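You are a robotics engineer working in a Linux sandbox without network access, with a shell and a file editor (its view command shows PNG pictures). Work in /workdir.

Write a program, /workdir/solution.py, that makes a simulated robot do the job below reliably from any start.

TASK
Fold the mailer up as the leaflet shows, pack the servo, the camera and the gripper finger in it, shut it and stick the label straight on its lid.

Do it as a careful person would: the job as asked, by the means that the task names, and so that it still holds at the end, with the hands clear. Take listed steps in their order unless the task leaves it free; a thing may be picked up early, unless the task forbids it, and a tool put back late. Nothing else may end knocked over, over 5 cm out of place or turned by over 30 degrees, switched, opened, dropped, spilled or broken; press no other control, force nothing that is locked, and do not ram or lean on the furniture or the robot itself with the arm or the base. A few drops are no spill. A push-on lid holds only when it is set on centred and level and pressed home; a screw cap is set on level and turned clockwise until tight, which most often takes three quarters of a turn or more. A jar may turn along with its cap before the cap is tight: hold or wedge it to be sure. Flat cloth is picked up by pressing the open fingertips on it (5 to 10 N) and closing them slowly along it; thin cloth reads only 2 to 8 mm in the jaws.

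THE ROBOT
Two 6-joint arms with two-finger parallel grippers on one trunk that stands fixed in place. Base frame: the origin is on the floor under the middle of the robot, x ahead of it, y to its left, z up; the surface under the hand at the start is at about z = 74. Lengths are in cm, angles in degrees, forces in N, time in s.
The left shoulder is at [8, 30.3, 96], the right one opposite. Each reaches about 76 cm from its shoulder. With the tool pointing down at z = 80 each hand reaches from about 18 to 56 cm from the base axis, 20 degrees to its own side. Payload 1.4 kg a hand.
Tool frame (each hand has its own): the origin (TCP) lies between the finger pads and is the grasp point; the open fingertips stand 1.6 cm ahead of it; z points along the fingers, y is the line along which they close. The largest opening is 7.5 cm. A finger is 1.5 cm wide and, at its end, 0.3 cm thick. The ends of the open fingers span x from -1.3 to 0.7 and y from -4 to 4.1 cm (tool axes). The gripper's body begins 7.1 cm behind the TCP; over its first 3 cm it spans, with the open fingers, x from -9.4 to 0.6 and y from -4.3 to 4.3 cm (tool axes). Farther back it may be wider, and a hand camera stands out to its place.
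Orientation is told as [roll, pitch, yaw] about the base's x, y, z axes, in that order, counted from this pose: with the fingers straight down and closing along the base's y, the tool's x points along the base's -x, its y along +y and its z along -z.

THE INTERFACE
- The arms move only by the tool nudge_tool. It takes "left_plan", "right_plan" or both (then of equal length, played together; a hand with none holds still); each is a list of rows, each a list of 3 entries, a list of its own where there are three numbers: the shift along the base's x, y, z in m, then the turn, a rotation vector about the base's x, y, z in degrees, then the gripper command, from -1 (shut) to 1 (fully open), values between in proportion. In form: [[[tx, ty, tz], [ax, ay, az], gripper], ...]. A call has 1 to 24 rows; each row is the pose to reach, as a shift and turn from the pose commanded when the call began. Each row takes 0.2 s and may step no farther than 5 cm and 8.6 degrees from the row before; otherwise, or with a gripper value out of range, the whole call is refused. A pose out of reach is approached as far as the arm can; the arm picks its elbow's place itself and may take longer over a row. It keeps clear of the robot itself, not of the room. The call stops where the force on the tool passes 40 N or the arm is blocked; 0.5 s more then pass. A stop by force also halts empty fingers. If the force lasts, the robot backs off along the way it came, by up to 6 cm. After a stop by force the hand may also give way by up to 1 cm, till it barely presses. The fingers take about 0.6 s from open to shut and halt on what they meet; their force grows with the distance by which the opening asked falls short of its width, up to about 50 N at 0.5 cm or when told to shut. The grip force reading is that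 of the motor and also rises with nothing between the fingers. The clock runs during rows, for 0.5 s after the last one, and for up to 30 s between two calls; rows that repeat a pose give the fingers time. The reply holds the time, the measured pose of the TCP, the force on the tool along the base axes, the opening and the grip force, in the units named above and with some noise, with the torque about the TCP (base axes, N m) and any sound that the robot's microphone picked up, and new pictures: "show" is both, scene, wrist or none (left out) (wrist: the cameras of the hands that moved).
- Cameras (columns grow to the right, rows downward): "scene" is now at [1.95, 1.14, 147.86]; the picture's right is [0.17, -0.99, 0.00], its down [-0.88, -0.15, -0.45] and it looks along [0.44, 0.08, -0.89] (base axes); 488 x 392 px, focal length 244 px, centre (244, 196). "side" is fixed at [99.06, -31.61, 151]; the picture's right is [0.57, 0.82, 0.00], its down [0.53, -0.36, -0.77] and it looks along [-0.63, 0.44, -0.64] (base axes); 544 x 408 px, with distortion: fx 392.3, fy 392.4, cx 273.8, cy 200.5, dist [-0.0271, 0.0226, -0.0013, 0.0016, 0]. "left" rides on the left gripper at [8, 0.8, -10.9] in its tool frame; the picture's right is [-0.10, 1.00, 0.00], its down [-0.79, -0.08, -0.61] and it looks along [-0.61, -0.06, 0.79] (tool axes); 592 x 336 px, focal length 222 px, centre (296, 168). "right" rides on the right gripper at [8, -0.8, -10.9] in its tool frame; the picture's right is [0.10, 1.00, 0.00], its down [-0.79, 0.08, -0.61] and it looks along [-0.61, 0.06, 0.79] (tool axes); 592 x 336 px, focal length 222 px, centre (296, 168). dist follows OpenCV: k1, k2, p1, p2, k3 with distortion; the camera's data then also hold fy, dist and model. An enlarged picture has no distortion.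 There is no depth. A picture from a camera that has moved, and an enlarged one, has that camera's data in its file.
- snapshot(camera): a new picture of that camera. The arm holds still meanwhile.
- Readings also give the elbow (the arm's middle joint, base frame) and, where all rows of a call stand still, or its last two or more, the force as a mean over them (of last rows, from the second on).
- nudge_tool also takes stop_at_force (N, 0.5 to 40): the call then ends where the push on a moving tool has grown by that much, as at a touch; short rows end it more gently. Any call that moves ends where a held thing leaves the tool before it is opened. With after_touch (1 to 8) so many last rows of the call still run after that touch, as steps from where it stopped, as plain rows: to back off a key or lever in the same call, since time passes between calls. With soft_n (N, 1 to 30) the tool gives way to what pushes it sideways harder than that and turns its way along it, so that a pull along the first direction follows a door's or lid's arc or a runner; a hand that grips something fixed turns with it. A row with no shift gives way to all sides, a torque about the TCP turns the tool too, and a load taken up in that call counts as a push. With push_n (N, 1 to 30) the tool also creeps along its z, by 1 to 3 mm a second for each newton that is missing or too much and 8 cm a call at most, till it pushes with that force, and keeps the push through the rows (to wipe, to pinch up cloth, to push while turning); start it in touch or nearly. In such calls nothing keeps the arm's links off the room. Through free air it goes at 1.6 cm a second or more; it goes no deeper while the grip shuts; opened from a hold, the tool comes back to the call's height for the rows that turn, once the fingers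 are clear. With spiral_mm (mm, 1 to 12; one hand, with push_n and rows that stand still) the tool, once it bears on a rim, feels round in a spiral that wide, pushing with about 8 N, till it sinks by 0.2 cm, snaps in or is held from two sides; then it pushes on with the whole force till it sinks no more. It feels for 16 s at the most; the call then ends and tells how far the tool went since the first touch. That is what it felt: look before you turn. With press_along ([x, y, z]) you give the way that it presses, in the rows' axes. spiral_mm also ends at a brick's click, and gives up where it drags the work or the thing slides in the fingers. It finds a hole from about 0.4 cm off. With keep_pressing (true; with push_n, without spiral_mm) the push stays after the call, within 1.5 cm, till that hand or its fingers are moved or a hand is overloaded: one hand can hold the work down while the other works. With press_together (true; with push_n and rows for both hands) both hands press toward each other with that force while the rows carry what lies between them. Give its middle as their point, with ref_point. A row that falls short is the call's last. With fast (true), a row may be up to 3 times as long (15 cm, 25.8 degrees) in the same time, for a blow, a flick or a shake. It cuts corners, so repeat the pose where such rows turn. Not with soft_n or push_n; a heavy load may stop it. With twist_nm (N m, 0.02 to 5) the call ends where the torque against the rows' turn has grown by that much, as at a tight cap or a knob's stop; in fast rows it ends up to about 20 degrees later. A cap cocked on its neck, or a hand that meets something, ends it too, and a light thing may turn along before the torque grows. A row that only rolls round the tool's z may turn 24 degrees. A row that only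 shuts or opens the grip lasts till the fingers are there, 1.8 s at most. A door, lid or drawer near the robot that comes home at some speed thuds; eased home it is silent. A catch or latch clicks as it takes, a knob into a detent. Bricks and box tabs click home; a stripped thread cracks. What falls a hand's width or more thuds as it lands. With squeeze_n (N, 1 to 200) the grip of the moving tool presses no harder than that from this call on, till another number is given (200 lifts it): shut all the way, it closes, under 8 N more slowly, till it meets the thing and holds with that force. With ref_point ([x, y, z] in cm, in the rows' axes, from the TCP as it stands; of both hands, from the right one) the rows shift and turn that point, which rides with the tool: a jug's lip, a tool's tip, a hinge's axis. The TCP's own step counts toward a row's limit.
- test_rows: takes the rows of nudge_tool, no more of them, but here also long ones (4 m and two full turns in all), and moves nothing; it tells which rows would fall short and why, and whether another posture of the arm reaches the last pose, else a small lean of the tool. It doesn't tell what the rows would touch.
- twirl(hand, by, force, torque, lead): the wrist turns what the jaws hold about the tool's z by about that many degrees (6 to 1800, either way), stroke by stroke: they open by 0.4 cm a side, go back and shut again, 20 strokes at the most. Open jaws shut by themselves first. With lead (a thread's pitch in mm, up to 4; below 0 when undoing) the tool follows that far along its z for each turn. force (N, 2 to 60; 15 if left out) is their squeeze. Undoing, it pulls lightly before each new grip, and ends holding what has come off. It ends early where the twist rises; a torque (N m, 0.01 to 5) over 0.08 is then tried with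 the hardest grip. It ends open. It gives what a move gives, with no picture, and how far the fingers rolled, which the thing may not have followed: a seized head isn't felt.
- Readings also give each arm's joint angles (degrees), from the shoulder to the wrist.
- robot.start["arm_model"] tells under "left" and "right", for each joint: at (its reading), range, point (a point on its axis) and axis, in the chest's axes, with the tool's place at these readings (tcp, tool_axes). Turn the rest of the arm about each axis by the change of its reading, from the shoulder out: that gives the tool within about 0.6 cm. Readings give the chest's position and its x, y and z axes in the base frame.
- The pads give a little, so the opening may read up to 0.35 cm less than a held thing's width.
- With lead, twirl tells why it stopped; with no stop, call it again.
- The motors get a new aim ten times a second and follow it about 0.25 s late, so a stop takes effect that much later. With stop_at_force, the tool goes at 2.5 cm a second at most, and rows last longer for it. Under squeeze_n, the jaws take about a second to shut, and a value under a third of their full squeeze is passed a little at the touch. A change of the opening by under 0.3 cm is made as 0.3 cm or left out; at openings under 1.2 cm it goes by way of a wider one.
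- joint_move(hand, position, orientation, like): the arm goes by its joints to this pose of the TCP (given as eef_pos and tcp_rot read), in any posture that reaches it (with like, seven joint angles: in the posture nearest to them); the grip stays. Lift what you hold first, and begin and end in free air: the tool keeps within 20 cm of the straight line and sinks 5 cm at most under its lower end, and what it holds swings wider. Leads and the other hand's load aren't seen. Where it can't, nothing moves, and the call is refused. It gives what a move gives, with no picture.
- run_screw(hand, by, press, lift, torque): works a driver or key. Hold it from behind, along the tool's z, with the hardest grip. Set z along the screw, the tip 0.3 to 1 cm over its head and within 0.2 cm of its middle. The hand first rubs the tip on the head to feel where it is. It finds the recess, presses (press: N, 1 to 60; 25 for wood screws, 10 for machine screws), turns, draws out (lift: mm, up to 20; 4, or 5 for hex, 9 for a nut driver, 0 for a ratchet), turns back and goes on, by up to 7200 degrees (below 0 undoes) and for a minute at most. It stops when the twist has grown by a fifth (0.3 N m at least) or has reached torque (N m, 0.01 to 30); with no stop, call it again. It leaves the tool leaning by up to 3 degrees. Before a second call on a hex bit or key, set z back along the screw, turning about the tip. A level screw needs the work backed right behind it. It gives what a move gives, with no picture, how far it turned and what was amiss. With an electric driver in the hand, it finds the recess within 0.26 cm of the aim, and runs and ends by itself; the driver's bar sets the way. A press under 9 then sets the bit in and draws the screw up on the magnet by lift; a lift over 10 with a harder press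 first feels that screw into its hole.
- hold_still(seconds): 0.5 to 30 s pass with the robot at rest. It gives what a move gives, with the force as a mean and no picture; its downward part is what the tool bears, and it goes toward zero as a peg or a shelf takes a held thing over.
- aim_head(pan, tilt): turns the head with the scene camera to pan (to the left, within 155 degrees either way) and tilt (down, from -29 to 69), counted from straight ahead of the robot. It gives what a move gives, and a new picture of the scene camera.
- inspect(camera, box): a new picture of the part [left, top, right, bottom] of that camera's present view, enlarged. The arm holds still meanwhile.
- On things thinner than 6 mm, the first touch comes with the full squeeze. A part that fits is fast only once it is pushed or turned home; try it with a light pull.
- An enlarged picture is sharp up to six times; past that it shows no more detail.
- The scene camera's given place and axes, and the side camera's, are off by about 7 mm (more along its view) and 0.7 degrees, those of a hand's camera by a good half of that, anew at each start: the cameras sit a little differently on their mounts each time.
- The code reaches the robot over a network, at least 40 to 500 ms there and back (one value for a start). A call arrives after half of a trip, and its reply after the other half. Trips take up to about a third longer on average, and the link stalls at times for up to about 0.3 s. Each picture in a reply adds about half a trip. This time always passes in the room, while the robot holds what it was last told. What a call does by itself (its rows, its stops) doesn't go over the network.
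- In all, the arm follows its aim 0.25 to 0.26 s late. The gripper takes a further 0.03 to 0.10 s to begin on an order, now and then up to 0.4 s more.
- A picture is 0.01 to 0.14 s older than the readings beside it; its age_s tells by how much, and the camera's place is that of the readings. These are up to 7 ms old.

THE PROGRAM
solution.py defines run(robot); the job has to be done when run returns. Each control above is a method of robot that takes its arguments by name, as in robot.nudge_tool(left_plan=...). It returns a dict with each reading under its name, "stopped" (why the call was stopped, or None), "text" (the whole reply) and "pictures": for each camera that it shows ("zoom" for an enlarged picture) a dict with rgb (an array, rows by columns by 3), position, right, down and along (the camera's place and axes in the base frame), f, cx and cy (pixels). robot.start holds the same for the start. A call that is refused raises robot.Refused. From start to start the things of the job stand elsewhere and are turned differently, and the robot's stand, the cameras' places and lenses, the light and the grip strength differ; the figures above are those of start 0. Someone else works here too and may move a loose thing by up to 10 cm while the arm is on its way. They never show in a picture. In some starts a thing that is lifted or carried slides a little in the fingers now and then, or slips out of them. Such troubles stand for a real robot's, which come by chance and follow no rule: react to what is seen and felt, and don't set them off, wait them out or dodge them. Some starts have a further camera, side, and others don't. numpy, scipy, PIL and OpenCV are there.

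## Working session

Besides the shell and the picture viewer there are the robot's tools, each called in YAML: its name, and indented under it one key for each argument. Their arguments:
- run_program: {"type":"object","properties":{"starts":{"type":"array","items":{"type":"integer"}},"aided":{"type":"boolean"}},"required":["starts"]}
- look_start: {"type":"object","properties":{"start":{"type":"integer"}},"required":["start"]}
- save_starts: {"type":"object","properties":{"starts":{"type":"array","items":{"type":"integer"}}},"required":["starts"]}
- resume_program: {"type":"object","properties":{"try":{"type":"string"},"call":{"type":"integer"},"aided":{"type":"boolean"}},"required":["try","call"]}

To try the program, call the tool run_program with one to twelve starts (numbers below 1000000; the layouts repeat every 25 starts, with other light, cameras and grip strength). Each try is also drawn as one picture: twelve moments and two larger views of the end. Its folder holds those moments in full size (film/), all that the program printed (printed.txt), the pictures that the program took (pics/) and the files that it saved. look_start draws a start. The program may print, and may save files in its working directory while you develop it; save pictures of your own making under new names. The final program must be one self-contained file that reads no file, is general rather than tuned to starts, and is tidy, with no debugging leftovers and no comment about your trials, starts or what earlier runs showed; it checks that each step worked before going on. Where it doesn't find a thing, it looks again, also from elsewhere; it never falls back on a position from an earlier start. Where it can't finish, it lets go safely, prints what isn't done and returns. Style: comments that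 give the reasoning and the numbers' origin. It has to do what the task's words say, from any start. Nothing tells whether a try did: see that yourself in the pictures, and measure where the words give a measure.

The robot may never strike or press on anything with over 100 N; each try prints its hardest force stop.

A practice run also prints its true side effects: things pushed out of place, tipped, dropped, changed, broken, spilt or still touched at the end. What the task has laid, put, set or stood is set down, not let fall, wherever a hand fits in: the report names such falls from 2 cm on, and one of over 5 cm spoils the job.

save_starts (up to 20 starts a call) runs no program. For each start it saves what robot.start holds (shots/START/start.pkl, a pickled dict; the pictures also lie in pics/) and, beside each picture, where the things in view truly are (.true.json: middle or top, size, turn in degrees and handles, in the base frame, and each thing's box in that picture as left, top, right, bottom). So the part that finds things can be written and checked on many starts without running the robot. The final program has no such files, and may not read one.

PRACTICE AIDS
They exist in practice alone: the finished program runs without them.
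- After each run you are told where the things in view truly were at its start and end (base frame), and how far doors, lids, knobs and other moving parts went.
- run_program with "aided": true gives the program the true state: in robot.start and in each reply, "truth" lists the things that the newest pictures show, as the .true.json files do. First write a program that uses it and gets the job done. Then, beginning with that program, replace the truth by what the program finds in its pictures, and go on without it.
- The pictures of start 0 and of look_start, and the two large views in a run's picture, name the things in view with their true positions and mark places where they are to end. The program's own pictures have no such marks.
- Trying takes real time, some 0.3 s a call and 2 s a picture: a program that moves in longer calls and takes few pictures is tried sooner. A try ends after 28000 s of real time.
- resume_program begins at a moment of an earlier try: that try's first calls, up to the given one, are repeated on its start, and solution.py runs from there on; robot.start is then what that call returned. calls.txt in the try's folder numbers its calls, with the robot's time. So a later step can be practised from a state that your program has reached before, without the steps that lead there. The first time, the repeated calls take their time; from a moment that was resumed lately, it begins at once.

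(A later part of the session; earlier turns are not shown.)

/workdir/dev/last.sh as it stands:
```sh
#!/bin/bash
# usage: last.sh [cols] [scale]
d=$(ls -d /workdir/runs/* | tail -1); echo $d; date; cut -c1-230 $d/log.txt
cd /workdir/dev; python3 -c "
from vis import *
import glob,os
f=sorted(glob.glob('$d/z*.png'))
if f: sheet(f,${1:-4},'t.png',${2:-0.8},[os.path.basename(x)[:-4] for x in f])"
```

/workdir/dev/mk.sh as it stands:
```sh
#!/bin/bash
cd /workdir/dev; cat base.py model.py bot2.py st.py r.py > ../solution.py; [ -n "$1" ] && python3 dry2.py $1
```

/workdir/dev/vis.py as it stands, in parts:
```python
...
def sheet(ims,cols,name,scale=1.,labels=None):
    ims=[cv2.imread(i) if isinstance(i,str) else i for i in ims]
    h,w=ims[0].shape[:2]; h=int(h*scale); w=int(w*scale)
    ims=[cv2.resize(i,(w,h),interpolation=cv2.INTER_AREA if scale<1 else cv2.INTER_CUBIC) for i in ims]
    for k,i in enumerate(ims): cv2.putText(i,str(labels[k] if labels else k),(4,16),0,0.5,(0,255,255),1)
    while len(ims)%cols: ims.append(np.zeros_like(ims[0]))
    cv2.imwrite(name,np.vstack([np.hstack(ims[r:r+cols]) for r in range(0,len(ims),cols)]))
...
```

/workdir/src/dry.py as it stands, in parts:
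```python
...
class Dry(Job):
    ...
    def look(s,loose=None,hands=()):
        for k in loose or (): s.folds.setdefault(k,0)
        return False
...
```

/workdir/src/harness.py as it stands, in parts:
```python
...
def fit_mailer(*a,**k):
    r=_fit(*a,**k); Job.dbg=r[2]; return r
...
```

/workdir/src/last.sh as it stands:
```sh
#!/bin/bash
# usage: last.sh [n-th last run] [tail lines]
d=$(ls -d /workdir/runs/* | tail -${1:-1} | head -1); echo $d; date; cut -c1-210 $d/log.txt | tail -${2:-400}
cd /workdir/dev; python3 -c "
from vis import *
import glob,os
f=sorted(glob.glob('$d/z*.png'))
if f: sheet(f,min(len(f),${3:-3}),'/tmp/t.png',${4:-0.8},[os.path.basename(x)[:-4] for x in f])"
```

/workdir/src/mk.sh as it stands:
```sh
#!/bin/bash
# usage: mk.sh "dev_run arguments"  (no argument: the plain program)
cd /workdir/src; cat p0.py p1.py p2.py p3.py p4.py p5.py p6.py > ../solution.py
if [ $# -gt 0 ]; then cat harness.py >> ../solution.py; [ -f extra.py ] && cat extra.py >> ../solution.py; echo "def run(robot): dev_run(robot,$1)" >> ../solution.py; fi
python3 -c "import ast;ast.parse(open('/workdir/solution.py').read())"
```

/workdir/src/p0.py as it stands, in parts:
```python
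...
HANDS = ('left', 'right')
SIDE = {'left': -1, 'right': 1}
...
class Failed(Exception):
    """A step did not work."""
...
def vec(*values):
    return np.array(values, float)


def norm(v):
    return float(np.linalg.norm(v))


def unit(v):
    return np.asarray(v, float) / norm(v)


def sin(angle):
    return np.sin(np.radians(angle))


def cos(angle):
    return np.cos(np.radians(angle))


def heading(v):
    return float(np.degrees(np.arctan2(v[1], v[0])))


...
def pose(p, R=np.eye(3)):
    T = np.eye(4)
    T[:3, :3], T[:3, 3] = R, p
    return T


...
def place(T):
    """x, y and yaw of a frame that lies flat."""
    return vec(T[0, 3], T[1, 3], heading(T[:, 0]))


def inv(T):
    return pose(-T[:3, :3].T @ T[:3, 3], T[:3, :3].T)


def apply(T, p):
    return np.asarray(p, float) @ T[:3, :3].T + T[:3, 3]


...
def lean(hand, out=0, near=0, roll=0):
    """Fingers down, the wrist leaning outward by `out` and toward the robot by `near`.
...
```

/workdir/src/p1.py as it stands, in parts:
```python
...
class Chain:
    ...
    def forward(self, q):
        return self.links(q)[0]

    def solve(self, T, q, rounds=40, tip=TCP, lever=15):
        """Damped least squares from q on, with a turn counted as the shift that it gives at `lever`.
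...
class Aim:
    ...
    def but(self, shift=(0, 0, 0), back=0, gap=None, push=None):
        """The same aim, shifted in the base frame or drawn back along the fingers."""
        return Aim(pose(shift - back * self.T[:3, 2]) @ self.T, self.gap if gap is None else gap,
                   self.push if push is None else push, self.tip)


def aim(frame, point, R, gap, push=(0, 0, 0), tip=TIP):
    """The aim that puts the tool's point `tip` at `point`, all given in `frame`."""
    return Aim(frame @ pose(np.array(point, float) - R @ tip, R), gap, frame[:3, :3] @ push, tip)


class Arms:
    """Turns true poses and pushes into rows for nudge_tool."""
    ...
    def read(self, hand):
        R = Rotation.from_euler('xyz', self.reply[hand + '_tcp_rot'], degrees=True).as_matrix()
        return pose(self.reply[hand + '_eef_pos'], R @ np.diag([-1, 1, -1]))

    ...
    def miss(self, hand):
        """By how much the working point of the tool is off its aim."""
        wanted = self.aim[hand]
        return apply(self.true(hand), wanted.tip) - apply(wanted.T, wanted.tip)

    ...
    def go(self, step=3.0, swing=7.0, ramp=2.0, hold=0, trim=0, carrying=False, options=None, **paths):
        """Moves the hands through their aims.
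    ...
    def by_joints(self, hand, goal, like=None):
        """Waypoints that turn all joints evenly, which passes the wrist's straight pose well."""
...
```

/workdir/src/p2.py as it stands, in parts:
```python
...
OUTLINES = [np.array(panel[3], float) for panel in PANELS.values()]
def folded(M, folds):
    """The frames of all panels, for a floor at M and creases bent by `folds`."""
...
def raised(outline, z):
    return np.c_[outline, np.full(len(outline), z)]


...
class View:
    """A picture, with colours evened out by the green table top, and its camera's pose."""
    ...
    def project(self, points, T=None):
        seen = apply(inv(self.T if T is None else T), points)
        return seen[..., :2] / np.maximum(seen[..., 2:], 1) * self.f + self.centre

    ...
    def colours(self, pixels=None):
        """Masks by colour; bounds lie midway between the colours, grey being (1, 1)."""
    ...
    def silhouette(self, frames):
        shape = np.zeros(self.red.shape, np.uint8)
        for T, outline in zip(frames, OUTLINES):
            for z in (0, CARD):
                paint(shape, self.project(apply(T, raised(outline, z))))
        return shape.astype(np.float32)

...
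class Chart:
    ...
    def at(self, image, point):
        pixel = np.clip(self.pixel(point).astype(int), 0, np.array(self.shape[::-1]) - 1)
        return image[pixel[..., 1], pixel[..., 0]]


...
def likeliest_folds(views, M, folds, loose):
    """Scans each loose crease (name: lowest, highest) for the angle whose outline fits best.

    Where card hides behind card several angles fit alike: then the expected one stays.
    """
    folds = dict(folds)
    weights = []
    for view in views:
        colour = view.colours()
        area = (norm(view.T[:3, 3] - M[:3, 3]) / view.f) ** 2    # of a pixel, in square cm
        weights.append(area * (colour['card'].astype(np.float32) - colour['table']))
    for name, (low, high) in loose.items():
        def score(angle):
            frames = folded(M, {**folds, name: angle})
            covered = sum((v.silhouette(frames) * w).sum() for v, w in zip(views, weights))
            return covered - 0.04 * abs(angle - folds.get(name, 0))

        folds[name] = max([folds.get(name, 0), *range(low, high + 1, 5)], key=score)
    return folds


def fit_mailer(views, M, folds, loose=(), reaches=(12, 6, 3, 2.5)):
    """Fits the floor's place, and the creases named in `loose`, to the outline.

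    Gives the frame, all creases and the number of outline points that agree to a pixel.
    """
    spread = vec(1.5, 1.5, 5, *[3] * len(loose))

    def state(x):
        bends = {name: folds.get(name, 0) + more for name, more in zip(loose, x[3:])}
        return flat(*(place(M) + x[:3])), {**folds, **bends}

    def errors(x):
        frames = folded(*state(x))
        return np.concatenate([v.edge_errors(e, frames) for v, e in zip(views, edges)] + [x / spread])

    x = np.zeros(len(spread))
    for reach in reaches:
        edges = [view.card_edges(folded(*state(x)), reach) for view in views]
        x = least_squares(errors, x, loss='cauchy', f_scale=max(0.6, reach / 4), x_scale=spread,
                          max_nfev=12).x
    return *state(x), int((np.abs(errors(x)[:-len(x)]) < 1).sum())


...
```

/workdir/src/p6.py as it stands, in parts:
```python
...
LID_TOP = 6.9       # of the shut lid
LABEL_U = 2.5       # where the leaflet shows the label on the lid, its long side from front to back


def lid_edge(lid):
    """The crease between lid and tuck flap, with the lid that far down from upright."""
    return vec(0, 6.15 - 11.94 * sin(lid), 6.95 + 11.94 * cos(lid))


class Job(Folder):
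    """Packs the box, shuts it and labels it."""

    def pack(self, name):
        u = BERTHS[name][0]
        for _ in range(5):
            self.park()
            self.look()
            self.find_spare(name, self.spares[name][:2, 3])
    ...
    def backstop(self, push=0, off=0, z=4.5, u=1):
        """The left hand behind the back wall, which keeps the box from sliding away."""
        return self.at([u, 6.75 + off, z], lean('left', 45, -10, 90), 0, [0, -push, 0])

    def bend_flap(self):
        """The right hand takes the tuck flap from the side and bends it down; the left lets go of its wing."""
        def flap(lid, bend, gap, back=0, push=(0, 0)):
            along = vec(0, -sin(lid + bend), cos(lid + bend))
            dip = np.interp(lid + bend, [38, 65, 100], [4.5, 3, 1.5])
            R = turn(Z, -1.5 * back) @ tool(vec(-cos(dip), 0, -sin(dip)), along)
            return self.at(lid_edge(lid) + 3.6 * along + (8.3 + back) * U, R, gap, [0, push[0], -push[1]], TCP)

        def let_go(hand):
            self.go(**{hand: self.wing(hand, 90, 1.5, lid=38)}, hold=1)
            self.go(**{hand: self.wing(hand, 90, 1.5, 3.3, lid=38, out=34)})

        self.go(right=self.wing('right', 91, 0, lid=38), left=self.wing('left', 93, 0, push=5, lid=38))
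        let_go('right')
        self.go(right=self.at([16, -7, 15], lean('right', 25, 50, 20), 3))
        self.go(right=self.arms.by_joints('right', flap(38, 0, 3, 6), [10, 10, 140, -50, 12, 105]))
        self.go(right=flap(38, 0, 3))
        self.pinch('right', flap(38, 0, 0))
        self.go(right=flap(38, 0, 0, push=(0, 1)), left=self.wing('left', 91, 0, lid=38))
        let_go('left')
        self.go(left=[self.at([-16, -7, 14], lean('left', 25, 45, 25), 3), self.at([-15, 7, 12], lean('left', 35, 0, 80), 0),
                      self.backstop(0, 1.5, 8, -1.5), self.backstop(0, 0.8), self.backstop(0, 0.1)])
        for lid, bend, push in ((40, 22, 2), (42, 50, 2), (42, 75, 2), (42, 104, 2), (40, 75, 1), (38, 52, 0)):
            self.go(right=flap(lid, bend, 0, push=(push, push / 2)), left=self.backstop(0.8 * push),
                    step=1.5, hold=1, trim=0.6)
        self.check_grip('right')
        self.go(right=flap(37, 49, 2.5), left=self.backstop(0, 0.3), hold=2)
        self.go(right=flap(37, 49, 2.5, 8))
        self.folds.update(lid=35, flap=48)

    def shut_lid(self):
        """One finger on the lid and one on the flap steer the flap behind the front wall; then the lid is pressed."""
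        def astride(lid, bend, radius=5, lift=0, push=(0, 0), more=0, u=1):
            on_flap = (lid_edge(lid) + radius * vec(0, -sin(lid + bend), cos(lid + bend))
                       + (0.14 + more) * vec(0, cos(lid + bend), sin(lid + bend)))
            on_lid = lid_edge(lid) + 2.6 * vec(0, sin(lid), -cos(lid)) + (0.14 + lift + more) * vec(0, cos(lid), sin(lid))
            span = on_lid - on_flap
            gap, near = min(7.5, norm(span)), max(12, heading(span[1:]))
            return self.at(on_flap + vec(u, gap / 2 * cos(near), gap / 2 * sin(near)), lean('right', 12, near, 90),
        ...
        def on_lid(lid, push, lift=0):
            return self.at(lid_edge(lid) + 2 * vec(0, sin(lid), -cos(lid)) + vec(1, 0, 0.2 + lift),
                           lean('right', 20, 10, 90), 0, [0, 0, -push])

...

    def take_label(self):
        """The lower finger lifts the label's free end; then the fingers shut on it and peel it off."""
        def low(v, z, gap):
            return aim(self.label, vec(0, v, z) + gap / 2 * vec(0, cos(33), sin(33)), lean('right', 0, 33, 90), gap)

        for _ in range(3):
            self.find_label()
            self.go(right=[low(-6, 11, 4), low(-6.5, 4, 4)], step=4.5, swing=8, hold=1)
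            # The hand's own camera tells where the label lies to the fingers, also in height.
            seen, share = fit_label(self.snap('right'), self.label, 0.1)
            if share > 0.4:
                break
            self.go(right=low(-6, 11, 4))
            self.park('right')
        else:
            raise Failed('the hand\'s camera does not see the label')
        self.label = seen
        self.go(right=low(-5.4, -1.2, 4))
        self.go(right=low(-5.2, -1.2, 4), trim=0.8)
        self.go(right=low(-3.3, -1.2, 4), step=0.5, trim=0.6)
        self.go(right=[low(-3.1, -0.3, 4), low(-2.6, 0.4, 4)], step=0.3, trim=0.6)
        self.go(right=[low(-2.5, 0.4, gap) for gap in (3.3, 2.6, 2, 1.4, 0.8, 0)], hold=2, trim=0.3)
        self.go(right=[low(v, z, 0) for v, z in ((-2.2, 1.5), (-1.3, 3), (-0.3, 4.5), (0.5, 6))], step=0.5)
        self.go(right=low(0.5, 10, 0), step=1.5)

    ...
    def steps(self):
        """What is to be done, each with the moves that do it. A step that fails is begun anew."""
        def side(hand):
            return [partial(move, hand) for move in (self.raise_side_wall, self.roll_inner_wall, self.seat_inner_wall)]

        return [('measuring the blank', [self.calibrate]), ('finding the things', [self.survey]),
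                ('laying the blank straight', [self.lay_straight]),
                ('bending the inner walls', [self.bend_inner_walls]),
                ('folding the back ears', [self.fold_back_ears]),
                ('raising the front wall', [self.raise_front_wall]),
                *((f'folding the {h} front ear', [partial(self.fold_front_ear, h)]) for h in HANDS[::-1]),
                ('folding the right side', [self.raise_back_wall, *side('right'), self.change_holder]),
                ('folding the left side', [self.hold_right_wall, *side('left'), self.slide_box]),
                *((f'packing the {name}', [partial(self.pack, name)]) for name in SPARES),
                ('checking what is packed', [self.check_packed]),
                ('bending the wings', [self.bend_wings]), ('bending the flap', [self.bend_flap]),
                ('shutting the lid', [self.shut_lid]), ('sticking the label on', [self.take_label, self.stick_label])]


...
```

```bash
cd /workdir/dev; python3 -c "
from vis import *
sheet(['../runs/076_start9/pics/308_zoom.png','../runs/076_start9/pics/325_zoom.png','../runs/075_start9/pics/327_zoom.png','../runs/075_start9/pics/275_zoom.png'],2,'/tmp/t.png',1.0,['a','b','c','d'])"; cat ../src/p4.py | sed -n 1,108p
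```

```text
# ---------------------------------------------------------------- handling the spares

# Where each spare is packed: its u, and the ways to hold it as (turned about, lean, v of the
# fingertips). With these leans the wide side of the fingers just passes the back wall and
# their straight side the front wall.
BERTHS = {'servo': (-4.8, [(about_face, n, v) for n, v in ((22, -1.2), (29, -0.2), (16, -2)) for about_face in (0, 180)]),
          'camera': (0.6, [(about_face, n, v) for n, v in ((22, -1.2), (29, -0.2), (16, -2)) for about_face in (0, 180)]),
          'gripper finger': (5.2, [(0, 20, -1.6), (0, 15, -2), (180, 37, 1.7)])}
GRIP_LEVEL = 0.45    # of the fingertips over what the spare lies on


def grip_frame(name, frame, about_face):
    """A frame at the place to grip a spare, with v along its length."""
    return frame @ flat(*SPARES[name]['grip'], about_face - 90, 0)


def over(frame, near, gap, z=0, v=0, push=0):
    """The left hand z above the grip at `frame`."""
    return aim(frame, [0, v, GRIP_LEVEL + z], lean('left', 0, near), gap, [0, 0, -push])


class Carrier(Bench):
    """Takes up spares with the left hand and sets them down."""

    held = None

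    def grips(self, name, frame, ways):
        """Those of the ways (turned about, lean, ...) in which the hand gets at a spare at `frame`."""
        heights = self.heights(0.5, set(self.spares) - {name})
        gap = SPARES[name]['width'] + 3.2
        for way in ways:
            G = grip_frame(name, frame, way[0])
            if self.fits('left', [over(G, way[1], gap), over(G, way[1], gap, 7)], heights):
                yield way

    def packing_grip(self, name, frame):
        return next(self.grips(name, frame, BERTHS[name][1]), None)

    def take(self, name, way):
        """Grips a spare and lifts it 3.5 cm; False if it has been moved so far that the way may not fit."""
        about_face, near = way[:2]
        width = SPARES[name]['width']
        G = grip_frame(name, self.spares[name], about_face)
        self.go(left=[over(G, near, width + 3.2, 13), over(G, near, width + 3.2, 7)], step=4.5, swing=8, hold=1)
        was = self.spares[name]
        score, seen = spot_spare(self.snap('left'), name, was[:2, 3] - 9, was[:2, 3] + 9)
        if score < LIKELY or apart(seen, was)[0] > 2:
            self.go(left=over(G, near, 0, 13))
            self.park('left')
            self.find_spare(name, was[:2, 3])
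            if score >= LIKELY or apart(self.spares[name], was)[0] > 1:
                return False
            self.go(left=[over(G, near, width + 3.2, 13), over(G, near, width + 3.2, 7)], step=4.5, swing=8)
        elif score > SURE:
            # The hand's own camera tells the place better, the scene camera the direction.
            self.spares[name] = flat(*place(seen)[:2], place(was)[2])
            G = grip_frame(name, self.spares[name], about_face)
        self.go(left=over(G, near, width + 3.2, 2.5))
        self.go(left=over(G, near, width + 3.2), step=1, trim=0.8)
        self.go(left=over(G, near, 0), hold=2, trim=0.3, options=dict(squeeze_n=30))
        if not 1.2 < self.arms.gap('left') < width + 1.3:
            raise Failed(f'the fingers missed the {name}')
        self.held = name
        self.carry(over(G, near, 0, 3.5), step=1.5)
        return True

    def carry(self, path, **how):
        self.go(left=path, carrying=True, **how)
        if self.arms.gap('left') < 1.2:
            raise Dropped(f'the {self.held} slipped out')

    def set_down(self, G, near):
        """Lowers what is held till it bears on the ground, lets go and rises."""
        self.carry(over(G, near, 0, 1.5), step=2)
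        self.carry(over(G, near, 0, 0, push=2), step=0.5, trim=0.8, hold=1)
        gap = self.arms.gap('left') + 1.1
        self.go(left=over(G, near, gap), hold=2, trim=0.01, options=dict(squeeze_n=200))
        self.held = None
        self.go(left=over(G, near, gap, 3), step=1.5)
        return gap

    def set_aside(self, name, keep_out):
        """Moves a spare to the nearest free place outside `keep_out` where it can be taken for packing."""
        taken = (self.heights(1.5, set(self.spares) - {name}) > 0) | keep_out | footprint(self.M, OUTLINES, 2)
        others = [frame[:3, 3] for other, frame in self.spares.items() if other != name]
        spots = [flat(x, y, yaw) for x in np.arange(max(self.edge + 6, 31), 60, 2) for y in range(12, 62, 2)
                 for yaw in (0, 30, -30)]
        spots = [F for F in spots if min(norm(F[:3, 3] - p) for p in others) > 8
                 and not ROOM.at(taken, apply(F, raised(np.vstack(SPARES[name]['outline'] + [[(0, 0)]]), 0))).any()]
        spots.sort(key=lambda F: apart(F, self.spares[name])[0] + 0.2 * abs(place(F)[2]) + 0.5 * abs(F[0, 3] - 42))
        ways = [(about_face, near) for near in (20, 8, -5, 33, -17, -27, 41) for about_face in (0, 180)]
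        for way in self.grips(name, self.spares[name], ways):
            for spot in spots[:60]:
                spot = spot @ flat(0, 0, way[0], 0)
                if any(self.grips(name, spot, [way])) and self.packing_grip(name, spot):
                    if self.take(name, way):
                        G = grip_frame(name, spot, way[0])
                        self.carry(over(G, way[1], 0, 3.5), swing=8)
                        gap = self.set_down(G, way[1])
                        self.spares[name] = spot
                        self.go(left=over(G, way[1], gap, 12), step=4.5)
                    return
        raise Failed(f'there is no way to move the {name} aside')


# ---------------------------------------------------------------- laying the blank straight
```

View /tmp/t.png

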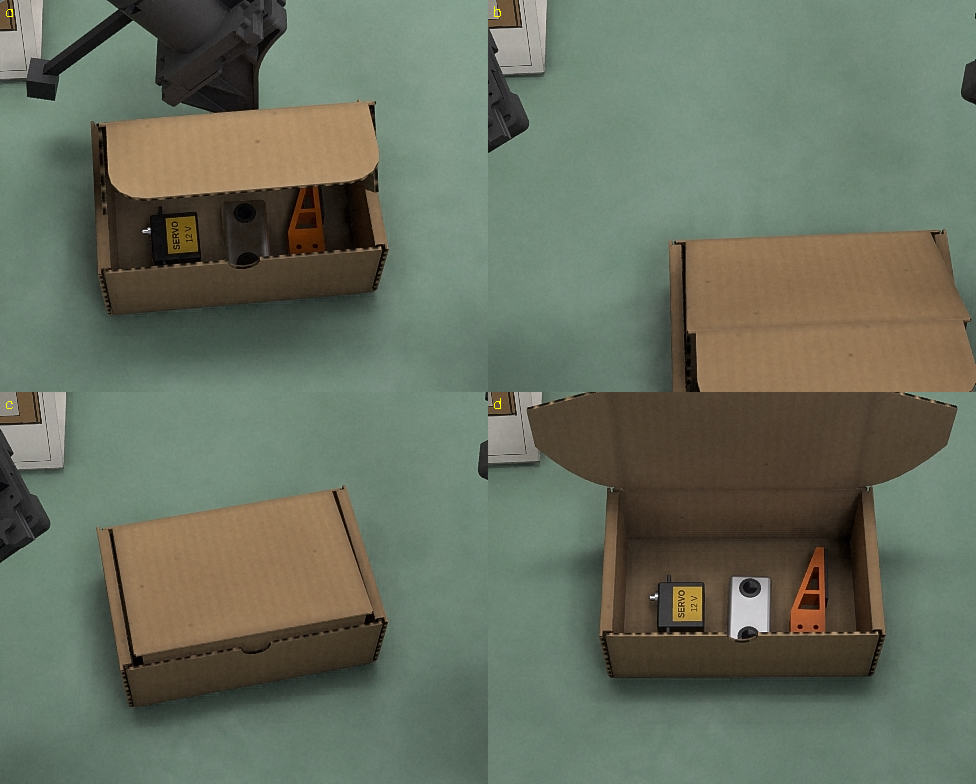

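```bash
cd /workdir/src; python3 - <<'E'
s=open('p2.py').read()
i=s.index("    folds = dict(folds)\n    weights = []"); j=s.index("def fit_mailer")
s=s[:i]+'''    weights = []
    for view in views:
        colour = view.colours()
        area = (norm(view.T[:3, 3] - M[:3, 3]) / view.f) ** 2    # of a pixel, in square cm
        weights.append(area * (colour['card'].astype(np.float32) - colour['table']))
    expected = [folds.get(name, 0) for name in loose]

    def score(angles):
        frames = folded(M, {**folds, **dict(zip(loose, angles))})
        covered = sum(np.vdot(v.silhouette(frames), w) for v, w in zip(views, weights))
        return covered - 0.04 * np.abs(np.subtract(angles, expected)).sum()

    choices = [[angle, *range(low, high + 1, 6)] for angle, (low, high) in zip(expected, loose.values())]
    return {**folds, **dict(zip(loose, max(itertools.product(*choices), key=score)))}


'''+s[j:]
s=s.replace("Scans each loose crease (name: lowest, highest) for the angle whose outline fits best.","Scans the loose creases (name: lowest, highest) for the angles whose outline fits best.")
open('p2.py','w').write(s)

s=open('p6.py').read()
i=s.index("    def shut_lid(self):"); j=s.index("    def take_label(self):")
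s=s[:i]+'''    def look_at_lid(self):
        """The lid stands edge on to the scene camera, so the right hand looks from the side.

        Tells whether the flap's tip is behind the front wall.
        """
        self.go(right=self.arms.by_joints('right', self.at([21, -4, 19], lean('right', 14, 12, 90), 7.5), WRIST_DOWN))
        self.look({'lid': (24, 90), 'flap': (12, 126)}, ['right'])
        tip = on_flap(self.folds['lid'], self.folds['flap'], 6.16)
        return tip[1] > -7 and tip[2] < 8

    def tuck_flap(self):
        """One finger on the flap and one on the lid steer the flap behind the front wall."""
        def astride(lid, bend, radius=4.3, lift=0, push=(0, 0), more=0):
            lower = on_flap(lid, bend, radius) + (0.14 + more) * vec(0, cos(lid + bend), sin(lid + bend))
            span = on_lid(lid, 2.6, 0.14 + lift + more) - lower
            gap, near = min(7.5, norm(span)), max(12, heading(span[1:]))
            return self.at(lower + vec(1, gap / 2 * cos(near), gap / 2 * sin(near)), lean('right', 12, near, 90),
                           gap, [0, push[0], -push[1]])

        for _ in range(3):
            if self.look_at_lid():
                return
            lid, bend = self.folds['lid'], self.folds['flap']
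            if lid > 58:
                raise Failed('the flap lies outside the front wall')
            self.go(right=astride(lid, bend, lift=2).but(back=5), left=self.backstop(0, 0.1))
            self.go(right=astride(lid, bend, lift=2).but(back=1), trim=0.6)
            for low, flap, *more in ((38, 50, 4.3, 2, (0, 0.5)), (41, 65, 4.3, 1.5, (0.5, 1.5)),
                                     (44, 80, 4.3, 0.8, (1.5, 2.5)), (46, 95, 4.3, 0.3, (2.5, 2.5)),
                                     (48, 108, 4.3, 0, (3, 2.5)), (51, 118, 4.3, 0, (2.5, 2.5)), (58, 118, 4.2, 0, (2, 3)),
                                     (64, 116, 3.9, 0, (2, 3)), (70, 112, 3.3, 0, (2, 3))):
                self.go(right=astride(max(low, lid), flap, *more), left=self.backstop(0.6 * more[2][0]),
                        step=0.7, hold=1, trim=0.6)
            self.go(right=astride(70, 112, 3.3, more=0.8), left=self.backstop(0, 0.5), hold=2)
            self.go(right=astride(70, 112, 3.3, more=1.5).but(back=5, shift=6 * Z))
            self.folds.update(lid=64, flap=108)
        raise Failed('the flap does not go behind the front wall')

    def press_lid(self):
        def finger(lid, push, lift=0):
            return self.at(on_lid(lid, 2, 0) + vec(1, 0, 0.2 + lift), lean('right', 20, 10, 90), 0, [0, 0, -push])

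        lid = self.folds['lid']
        self.go(right=[finger(lid, 0, 6), finger(lid, 0, 1)], left=self.backstop(0, 0.5))
        self.go(right=[finger(max(lid, low), push) for low, push in ((72, 2), (80, 4), (88, 6), (90, 15))], step=0.7, hold=2)
        self.folds.update(lid=90, flap=90)
        shut = self.arms.miss('right')[2] < 0.4
        self.go(right=[finger(90, 0), finger(90, 0, 6)], left=[self.backstop(0, 1), self.backstop(0, 1.5, 10, -5)], ramp=5)
        self.go(left=self.at([-19, -4, 17], lean('left', 20, 20, 70), 2), step=4.5)
        if not (self.look_at_lid() and shut and self.folds['lid'] > 83):
            raise Failed('the lid is not shut')
        self.folds.update(lid=90, flap=90)

'''+s[j:]
i=s.index("def lid_edge(lid):"); j=s.index("class Job")
s=s[:i]+'''def on_lid(lid, back=0, lift=0):
    """A point `back` from the lid's front crease and `lift` over it, with the lid that far down from upright."""
    return vec(0, 6.15, 6.95) + (11.94 - back) * vec(0, -sin(lid), cos(lid)) + lift * vec(0, cos(lid), sin(lid))


def on_flap(lid, bend, radius):
    return on_lid(lid) + radius * vec(0, -sin(lid + bend), cos(lid + bend))


'''+s[j:]
s=s.replace("self.at(lid_edge(lid) + 3.6 * along + (8.3 + back) * U","self.at(on_flap(lid, bend, 3.6) + (8.3 + back) * U")
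s=s.replace("[10, 10, 140, -50, 12, 105]))","WRIST_LEVEL))").replace("LABEL_U = 2.5 ","# The right arm's postures, as joint angles, with its fingers level and with them pointing down.\nWRIST_LEVEL, WRIST_DOWN = (10, 10, 140, -50, 12, 105), (20, 27, 99, 30, 70, -61)\nLABEL_U = 2.5 ")
s=s.replace("('shutting the lid', [self.shut_lid])","('shutting the lid', [self.tuck_flap, self.press_lid])").replace("self.folds.update(lid=35, flap=48)","self.folds.update(lid=35, flap=46)")
open('p6.py','w').write(s)
E
./mk.sh "resume=('076_start9',16)"
```

```text
(no output)
```

resume_program:
  try: "076_start9"
  call: 20
  aided: true

```text
start 9: the program ran to its end; ended at 41 s after 1 calls; force stops 0; side effects: spares box right side is still touched; spares box left side is still touched; picture: runs/077_start9/film.png
truly, at the start (base frame, cm): mailer middle [41.5, -2.2, 74.1], turned -100.0 degrees; servo middle [28.5, 40.4, 74.9], turned 28.0 degrees; mailer inside top [41.9, -2.3, 74.3], turned -100.0 degrees; camera middle [27.8, 25.1, 74.9], turned 112.0 degrees; gripper finger middle [45.3, 44.8, 74.9], turned 16.0 degrees; label middle [33.0, -38.2, 81.5], turned -105.0 degrees; mailer left front ear middle [34.4, 11.6, 74.1], turned to -0.0 degrees (shut 90.0, open 0.0); label feeder middle [37.1, -39.3, 77.7], turned -105.0 degrees; mailer left inner wall middle [45.2, 18.1, 74.1], turned to 0.0 degrees (shut 90.0, open 0.0); mailer left wall top middle [44.5, 14.5, 74.1], turned to 0.0 degrees (shut 90.0, open 0.0); mailer left outer wall middle [43.9, 10.8, 74.1], turned to 0.0 degrees (shut 90.0, open 0.0); mailer front wall middle [32.1, -0.5, 74.1], turned to 0.0 degrees (shut 90.0, open 0.0); mailer left back ear middle [53.0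, 8.2, 74.1], turned to 0.0 degrees (shut 90.0, open 0.0); mailer right inner wall middle [37.8, -22.5, 74.1], turned to 0.0 degrees (shut 90.0, open 0.0); mailer right wall top middle [38.5, -18.9, 74.1], turned to 0.0 degrees (shut 90.0, open 0.0); mailer back wall middle [50.9, -3.9, 74.1], turned to -0.0 degrees (shut 90.0, open 0.0)
truly, at the end (base frame, cm): mailer middle [44.2, -1.4, 74.1], turned -78.0 degrees; servo middle [28.5, 40.4, 74.9], turned 28.0 degrees; mailer inside top [44.6, -1.3, 74.3], turned -78.0 degrees; camera middle [27.8, 25.1, 74.9], turned 112.0 degrees; gripper finger middle [45.3, 44.8, 74.9], turned 16.0 degrees; label middle [33.0, -38.2, 81.5], turned -105.0 degrees; mailer left outer wall middle [41.4, 11.6, 74.1], turned to -0.0 degrees (shut 90.0, open 0.0); mailer left wall top middle [40.7, 15.2, 74.2], turned to 0.2 degrees (shut 90.0, open 0.0); mailer right outer wall middle [46.9, -14.4, 74.1], turned to -0.0 degrees (shut 90.0, open 0.0); mailer right back ear middle [55.9, -11.4, 74.2], turned to 0.3 degrees (shut 90.0, open 0.0); mailer right wall top middle [47.7, -18.0, 74.2], turned to 0.4 degrees (shut 90.0, open 0.0); mailer left inner wall middle [39.9, 18.8, 74.2], turned to -0.0 degrees (shut 90.0, open 0.0); mailer left back ear middle [50.9, 12.5, 74.2], turned to 0.0 degrees (shut 90.0, open 0.0); mailer left front ear middle [32.4, 8.7, 74.2], turned to 0.0 degrees (shut 90.0, open 0.0); mailer right inner wall middle [48.4, -21.6, 74.2], turned to 0.1 degrees (shut 90.0, open 0.0); mailer back wall middle [53.5, 0.6, 74.1], turned to 0.0 degrees (shut 90.0, open 0.0)
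truly, parts that move: mailer left front ear turns from 90 (shut) to 0 (open) degrees: -0 at the start, -0 to -0 on the way, 0 at the end; mailer left inner wall turns from 90 (shut) to 0 (open) degrees: 0 at the start, 0 to 0 on the way, -0 at the end; mailer left wall top turns from 90 (shut) to 0 (open) degrees: 0 at the start, 0 to 0.3 on the way, 0.2 at the end; mailer left outer wall turns from 90 (shut) to 0 (open) degrees: 0 at the start, 0 to 0 on the way, -0 at the end; mailer front wall turns from 90 (shut) to 0 (open) degrees: 0 at the start, 0 to 0 on the way, 0 at the end; mailer left back ear turns from 90 (shut) to 0 (open) degrees: 0 at the start, 0 to 0 on the way, 0 at the end; mailer right inner wall turns from 90 (shut) to 0 (open) degrees: 0 at the start, 0 to 0.1 on the way, 0.1 at the end; mailer right wall top turns from 90 (shut) to 0 (open) degrees: 0 at the start, 0 to 0.4 on the way, 0.4 at the end
STOP Stopped('a move ended early: out of reach')
```

resume_program:
  try: "076_start9"
  call: 256
  aided: true

```text
start 9: the program ran to its end; ended at 512 s after 28 calls; force stops 0; side effects: none; picture: runs/078_start9/film.png
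truly, at the start (base frame, cm): mailer middle [41.5, -2.2, 74.1], turned -100.0 degrees; servo middle [28.5, 40.4, 74.9], turned 28.0 degrees; mailer inside top [41.9, -2.3, 74.3], turned -100.0 degrees; camera middle [27.8, 25.1, 74.9], turned 112.0 degrees; gripper finger middle [45.3, 44.8, 74.9], turned 16.0 degrees; label middle [33.0, -38.2, 81.5], turned -105.0 degrees; mailer left front ear middle [34.4, 11.6, 74.1], turned to -0.0 degrees (shut 90.0, open 0.0); label feeder middle [37.1, -39.3, 77.7], turned -105.0 degrees; mailer left inner wall middle [45.2, 18.1, 74.1], turned to 0.0 degrees (shut 90.0, open 0.0); mailer left wall top middle [44.5, 14.5, 74.1], turned to 0.0 degrees (shut 90.0, open 0.0); mailer left outer wall middle [43.9, 10.8, 74.1], turned to 0.0 degrees (shut 90.0, open 0.0); mailer front wall middle [32.1, -0.5, 74.1], turned to 0.0 degrees (shut 90.0, open 0.0); mailer left back ear middle [53.0, 8.2, 74.1], turned to 0.0 degrees (shut 90.0, open 0.0); mailer right inner wall middle [37.8, -22.5, 74.1], turned to 0.0 degrees (shut 90.0, open 0.0); mailer right wall top middle [38.5, -18.9, 74.1], turned to 0.0 degrees (shut 90.0, open 0.0); mailer back wall middle [50.9, -3.9, 74.1], turned to -0.0 degrees (shut 90.0, open 0.0)
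truly, at the end (base frame, cm): mailer middle [42.9, 1.7, 74.1], turned -83.0 degrees; camera middle [41.3, 0.6, 75.2], turned -175.0 degrees; gripper finger middle [43.8, -3.9, 75.2], turned 5.0 degrees; label middle [33.0, -38.2, 81.5], turned -105.0 degrees; mailer left wall top middle [41.7, 11.1, 81.0], turned to 88.1 degrees (shut 90.0, open 0.0); mailer left front ear middle [38.3, 10.7, 77.5], turned to 89.5 degrees (shut 90.0, open 0.0); mailer left outer wall middle [41.7, 11.5, 77.6], turned to 89.6 degrees (shut 90.0, open 0.0); mailer left lid wing middle [41.9, 10.4, 78.2], turned to 89.1 degrees (shut 90.0, open 0.0); mailer left inner wall middle [41.8, 10.8, 77.6], turned to 91.3 degrees (shut 90.0, open 0.0); mailer right wall top middle [44.2, -7.7, 81.0], turned to 88.0 degrees (shut 90.0, open 0.0); mailer right outer wall middle [44.2, -8.1, 77.6], turned to 89.6 degrees (shut 90.0, open 0.0); mailer right lid wing middle [44.2, -7.0, 78.2], turned to 89.1 degrees (shut 90.0, open 0.0); mailer right inner wall middle [44.1, -7.4, 77.6], turned to 91.4 degrees (shut 90.0, open 0.0); mailer lid middle [43.0, 1.7, 80.7], turned to 91.5 degrees (shut 90.0, open 0.0); mailer front wall middle [36.8, 0.9, 77.5], turned to 89.3 degrees (shut 90.0, open 0.0); mailer tuck flap middle [37.1, 1.0, 77.4], turned to 88.1 degrees (shut 90.0, open 0.0)
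truly, parts that move: mailer left front ear turns from 90 (shut) to 0 (open) degrees: -0 at the start, -0 to 89.5 on the way, 89.5 at the end; mailer left inner wall turns from 90 (shut) to 0 (open) degrees: 0 at the start, 0 to 91.3 on the way, 91.3 at the end; mailer left wall top turns from 90 (shut) to 0 (open) degrees: 0 at the start, 0 to 88.5 on the way, 88.1 at the end; mailer left outer wall turns from 90 (shut) to 0 (open) degrees: 0 at the start, 0 to 89.6 on the way, 89.6 at the end; mailer front wall turns from 90 (shut) to 0 (open) degrees: 0 at the start, 0 to 90.1 on the way, 89.3 at the end; mailer left back ear turns from 90 (shut) to 0 (open) degrees: 0 at the start, 0 to 0 on the way, 0 at the end; mailer right inner wall turns from 90 (shut) to 0 (open) degrees: 0 at the start, 0 to 91.4 on the way, 91.4 at the end; mailer right wall top turns from 90 (shut) to 0 (open) degrees: 0 at the start, 0 to 88.2 on the way, 88 at the end
STOP Failed('the lid is not shut')
```

```bash
cd /workdir/src; ./last.sh 1 100 | cut -c1-170
```

```text
/workdir/runs/078_start9
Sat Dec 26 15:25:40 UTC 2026
=== 16,0 shutting the lid call 256 t 0 15:23:20
258 _go  r[21.1,-4.3,18.7] e[0.1,-0.3,-0.3] F[1,0,-1] g7.50  MAI(43.5,-0.6,0.1,-85) SER(42.0,4.1,1.2,5) CAM(41.9,-1.5,1.2,-177) GRI(44.2,-5.9,1.2,3) LAB(33.0,-38.2,7.5,-1
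260 LOOK [ 42.9  -0.6 -84.6] err [-0.6  0.   0.4] n 149 moved {'lid': 41, 'flap': 23}
261 _go  l[1.1,6.9,4.2] e[0.1,0.1,-0.3] F[2,3,0] g00 r[2.1,-3.3,23.2] e[0,-0.4,-0.3] F[2,-3,-2] g7.50  MAI(43.0,-0.5,0.1,-83) SER(41.3,4.2,1.2,7) CAM(41.4,-1.4,1.2,-175) 
262 _go  r[1.3,-2.1,19.6] e[0.1,0,0] F[-1,1,1] g7.50  
263 _go  l[1.0,6.8,4.2] e[0,0,-0.3] F[2,3,-1] g00 r[1.2,-2.3,16.8] e[0.2,0,0] F[-1,0,2] g7.50  flap=66 
264 _go  l[1.0,6.7,4.3] e[0,0,-0.2] F[1,3,0] g00 r[1.2,-2.7,15.3] e[0.2,-0.2,-0.3] F[1,1,3] g7.10  lid=37 flap=76 
265 _go  l[0.9,6.5,4.4] e[-0.1,-0.2,-0.1] F[1,1,-2] g00 r[1.3,-3.0,13.5] e[0.3,-0.3,-0.4] F[2,-3,2] g6.21  lid=42 flap=88 F=90 
266 _go  l[0.9,6.4,5.0] e[-0.1,-0.3,0.5] F[0,0,-1] g00 r[1.2,-2.7,13.0] e[0.2,0.1,0.1] F[0,0,2] g5.33  MAI(43.0,-0.3,0.1,-81) flap=100 
267 _go  l[1.0,6.5,4.9] e[0,-0.2,0.4] F[0,0,1] g00 r[1.1,-2.2,12.6] e[0.1,0.4,0.4] F[-1,-1,2] g4.32  flap=117 
268 _go  l[1.1,6.7,4.4] e[0.1,-0.1,-0.1] F[-1,-2,2] g00 r[1.0,-2.4,11.8] e[0,0.1,0.2] F[0,-2,2] g3.94  SER(41.3,4.6,1.2,8) GRI(44.1,-5.5,1.2,7) lid=48 flap=124 
269 _go  l[1.0,6.7,4.4] e[0,0,-0.1] F[-1,-1,1] g00 r[1.1,-3.0,10.7] e[0.1,0.1,0.1] F[1,-1,3] g3.96  lid=55 
270 _go  l[1.0,6.8,4.3] e[0,0,-0.2] F[0,-2,1] g00 r[1.0,-3.4,9.7] e[0,0,-0.1] F[1,-2,5] g3.82  lid=62 
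272 _go  l[0.9,7.0,4.5] e[-0.1,0.2,0] F[1,4,0] g00 r[1.1,-3.8,8.5] e[0.1,0,-0.5] F[2,-3,3] g3.50  lid=72 flap=117 
273 _go  l[0.9,7.1,4.4] e[-0.1,-0.1,-0.1] F[-1,-2,1] g00 r[1.0,-4.3,9.2] e[0,-0.2,-0.2] F[0,0,0] g4.90  CAM(41.6,-1.0,1.2,-174) lid=67 flap=104 
274 _go  r[2.1,-7.6,19.1] e[0,0,-0.3] F[0,-1,-2] g6.00  
275 _go  r[20.5,-4.0,18.9] e[-0.5,0,-0.1] F[0,-2,0] g7.50  
277 LOOK [ 42.6   0.  -81.4] err [-0.6  0.  -0.4] n 147 moved {'lid': 111, 'flap': 90}
=== 16,1 shutting the lid call 277 t 497 15:24:32
278 _go  l[0.8,7.5,4.3] e[-0.2,0.3,-0.2] F[0,2,0] g00 r[1.2,-3.2,6.8] e[0.2,-0.1,2.2] F[4,-6,18] g00  MAI(42.9,1.7,0.1,-83) SER(41.2,6.5,1.2,7) CAM(41.3,0.6,1.2,-175) GRI
279 _go  r[1.5,-3.7,5.9] e[0.5,-0.6,2.4] F[4,-6,32] g00  
280 _go  l[-5.2,8.1,9.6] e[-0.2,-0.1,-0.4] F[1,0,1] g00 r[1.3,-3.9,12.9] e[0.3,-0.1,-0.2] F[0,0,0] g00  
281 _go  l[-19.1,-4.0,17.4] e[-0.1,0,0.4] F[1,2,0] g2.00  
282 _go  r[21.0,-4.2,18.7] e[0,-0.2,-0.3] F[-1,2,0] g7.50  Lfe=90 
284 LOOK [ 42.3   1.7 -82.7] err [-0.6 -0.   0.3] n 184 moved {'lid': 89, 'flap': 90}
FAILED Failed('the lid is not shut')

STATE B=91 lid=92 Ri=91 Rt=88 Ro=90 Rw=89 Li=91 Lt=88 Lw=89 Lo=90 flap=88 F=89 Lfe=90
```

```bash
cd /workdir/dev; ls ../runs/078_start9/pics/*.png; python3 -c "
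from vis import *
import glob
f=sorted(glob.glob('../runs/078_start9/pics/*.png'))
sheet(f[:4],2,'/tmp/t.png',1.0,[x[-14:] for x in f[:4]])"
```

```text
../runs/078_start9/pics/310_zoom.png
../runs/078_start9/pics/311_right.png
../runs/078_start9/pics/328_zoom.png
../runs/078_start9/pics/329_right.png
../runs/078_start9/pics/336_zoom.png
../runs/078_start9/pics/337_right.png
```

View /tmp/t.png

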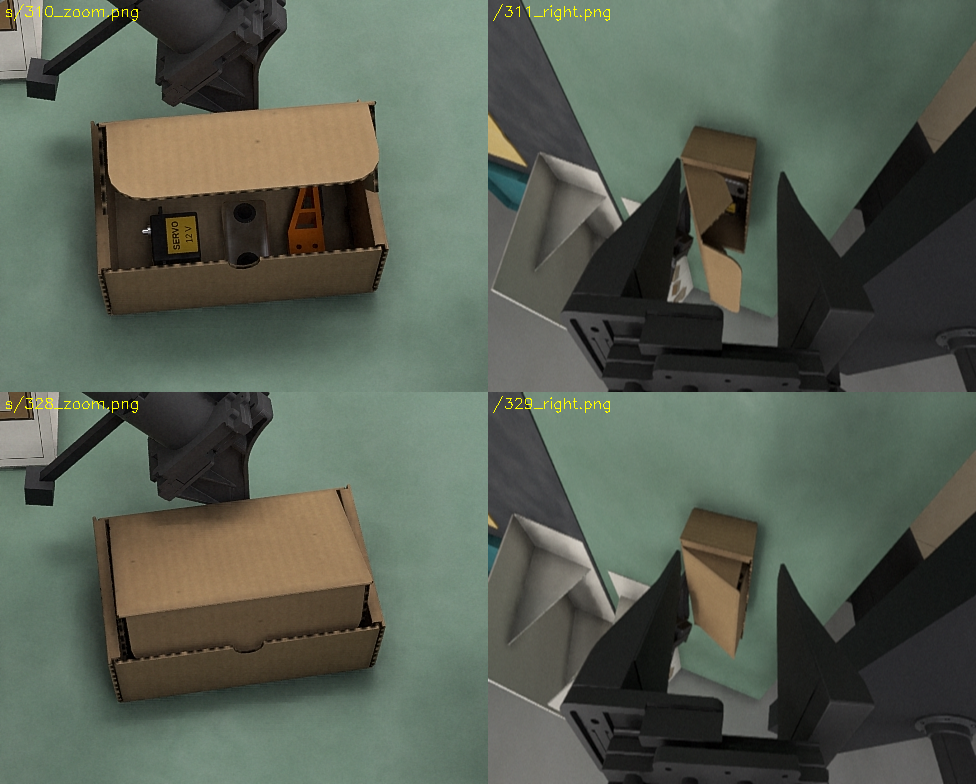

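```bash
cd /workdir/src; cat > off.py <<'E'
"""offline access to a run's pictures"""
import pickle,json,sys
from PIL import Image
exec(''.join(open(f'/workdir/src/p{i}.py').read() for i in range(7)))
np.set_printoptions(legacy='1.25',suppress=True,precision=1,linewidth=250)
def state(run,key):
    n,blob=pickle.load(open(f'/workdir/runs/{run}/states.pkl','rb'))[key]
    job=Job.__new__(Job); d=pickle.loads(blob); arms=Arms.__new__(Arms); arms.__dict__=d.pop('arms'); job.__dict__=d; job.arms=arms
    def rebuild(cls,dd): o=cls.__new__(cls); o.__dict__=dd; return o
    arms.model={h:rebuild(Chain,c) for h,c in arms.model.items()}; arms.chain={h:rebuild(Chain,c) for h,c in arms.chain.items()}; arms.aim={h:rebuild(Aim,c) for h,c in arms.aim.items()}
    job.overview=job.overview and rebuild(View,job.overview); return job
def pic(job,run,name,like=None):
    p=json.load(open(f'/workdir/runs/{run}/pics/{name}.json')); p['rgb']=np.array(Image.open(f'/workdir/runs/{run}/pics/{name}.png').convert('RGB'))
    cam=name.split('_')[1]; cam='scene' if cam=='zoom' else cam
    v=View(p); v.rgb=p['rgb']; v.T=v.given@job.mount[cam]
    if cam in HANDS:
        s=SIDE[cam]; C=pose([8,-0.8*s,-10.9],np.c_[unit([0.1*s,1,0]),unit([-0.79,0.08*s,-0.61]),unit([-0.61,0.06*s,0.79])])
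        m=job.arms.model[cam]; q=m.solve(v.given@inv(C),m.at if like is None else np.array(like,float),100)[0]
        v.T=job.arms.chain[cam].forward(q)@inv(m.forward(q))@v.T
    return v
def draw(v,M,folds,zoom=2):
    c=v.colours(); im=v.rgb.copy(); im[c['card']]=im[c['card']]//2+[120,0,0]; im[c['table']]=im[c['table']]//2+[0,100,0]
    im=cv2.resize(im,None,fx=zoom,fy=zoom)
    for T,o in zip(folded(M,folds),OUTLINES): cv2.polylines(im,[np.round(v.project(apply(T,raised(o,0)))*zoom).astype(np.int32)],True,(255,255,0))
    return im[:,:,::-1]
E
cat > t6.py <<'E'
from off import *
run='078_start9'; job=state(run,(16,0)); out=[]
for z,r,exp,true in (('310_zoom','311_right',(35,46),(34,47)),('328_zoom','329_right',(64,108),(67,104)),('336_zoom','337_right',(90,90),(91,88))):
    vz=pic(job,run,z); vr=pic(job,run,r,WRIST_DOWN)
    f={**job.folds,'lid':exp[0],'flap':exp[1]}
    M,_,n=fit_mailer([vz],job.M,f); job.M=M
    for e in (exp,(50,60)):
        g=likeliest_folds([vr],M,{**f,'lid':e[0],'flap':e[1]},{'lid':(24,90),'flap':(12,126)})
        print(place(M),n,g['lid'],g['flap'],true)
    out.append(draw(vr,M,{**f,'lid':true[0],'flap':true[1]},3)[300:1000,450:950])
print(job.folds)
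cv2.imwrite('/tmp/t.png',cv2.resize(np.hstack(out),None,fx=0.7,fy=0.7))
E
time python3 t6.py
```

```text
[ 42.9  -0.6 -84.6] 225 36 46 (34, 47)
[ 42.9  -0.6 -84.6] 225 36 42 (34, 47)
[ 42.5   0.  -81.4] 137 72 108 (67, 104)
[ 42.5   0.  -81.4] 137 72 108 (67, 104)
[ 42.6   0.  -82.7] 99 84 90 (91, 88)
[ 42.6   0.  -82.7] 99 84 78 (91, 88)
{'left inner': 90, 'right inner': 90, 'left back ear': 92.1811430263588, 'right back ear': 92.39428683125016, 'front': 78, 'right front ear': 92, 'left front ear': 92, 'back': 90, 'right wall': 90, 'right rim': 90, 'left wall': 90, 'left rim': 90, 'left wing': 90, 'right wing': 90, 'lid': 35, 'flap': 48}
real	0m7.423s
user	0m7.345s
sys	0m0.253s
```

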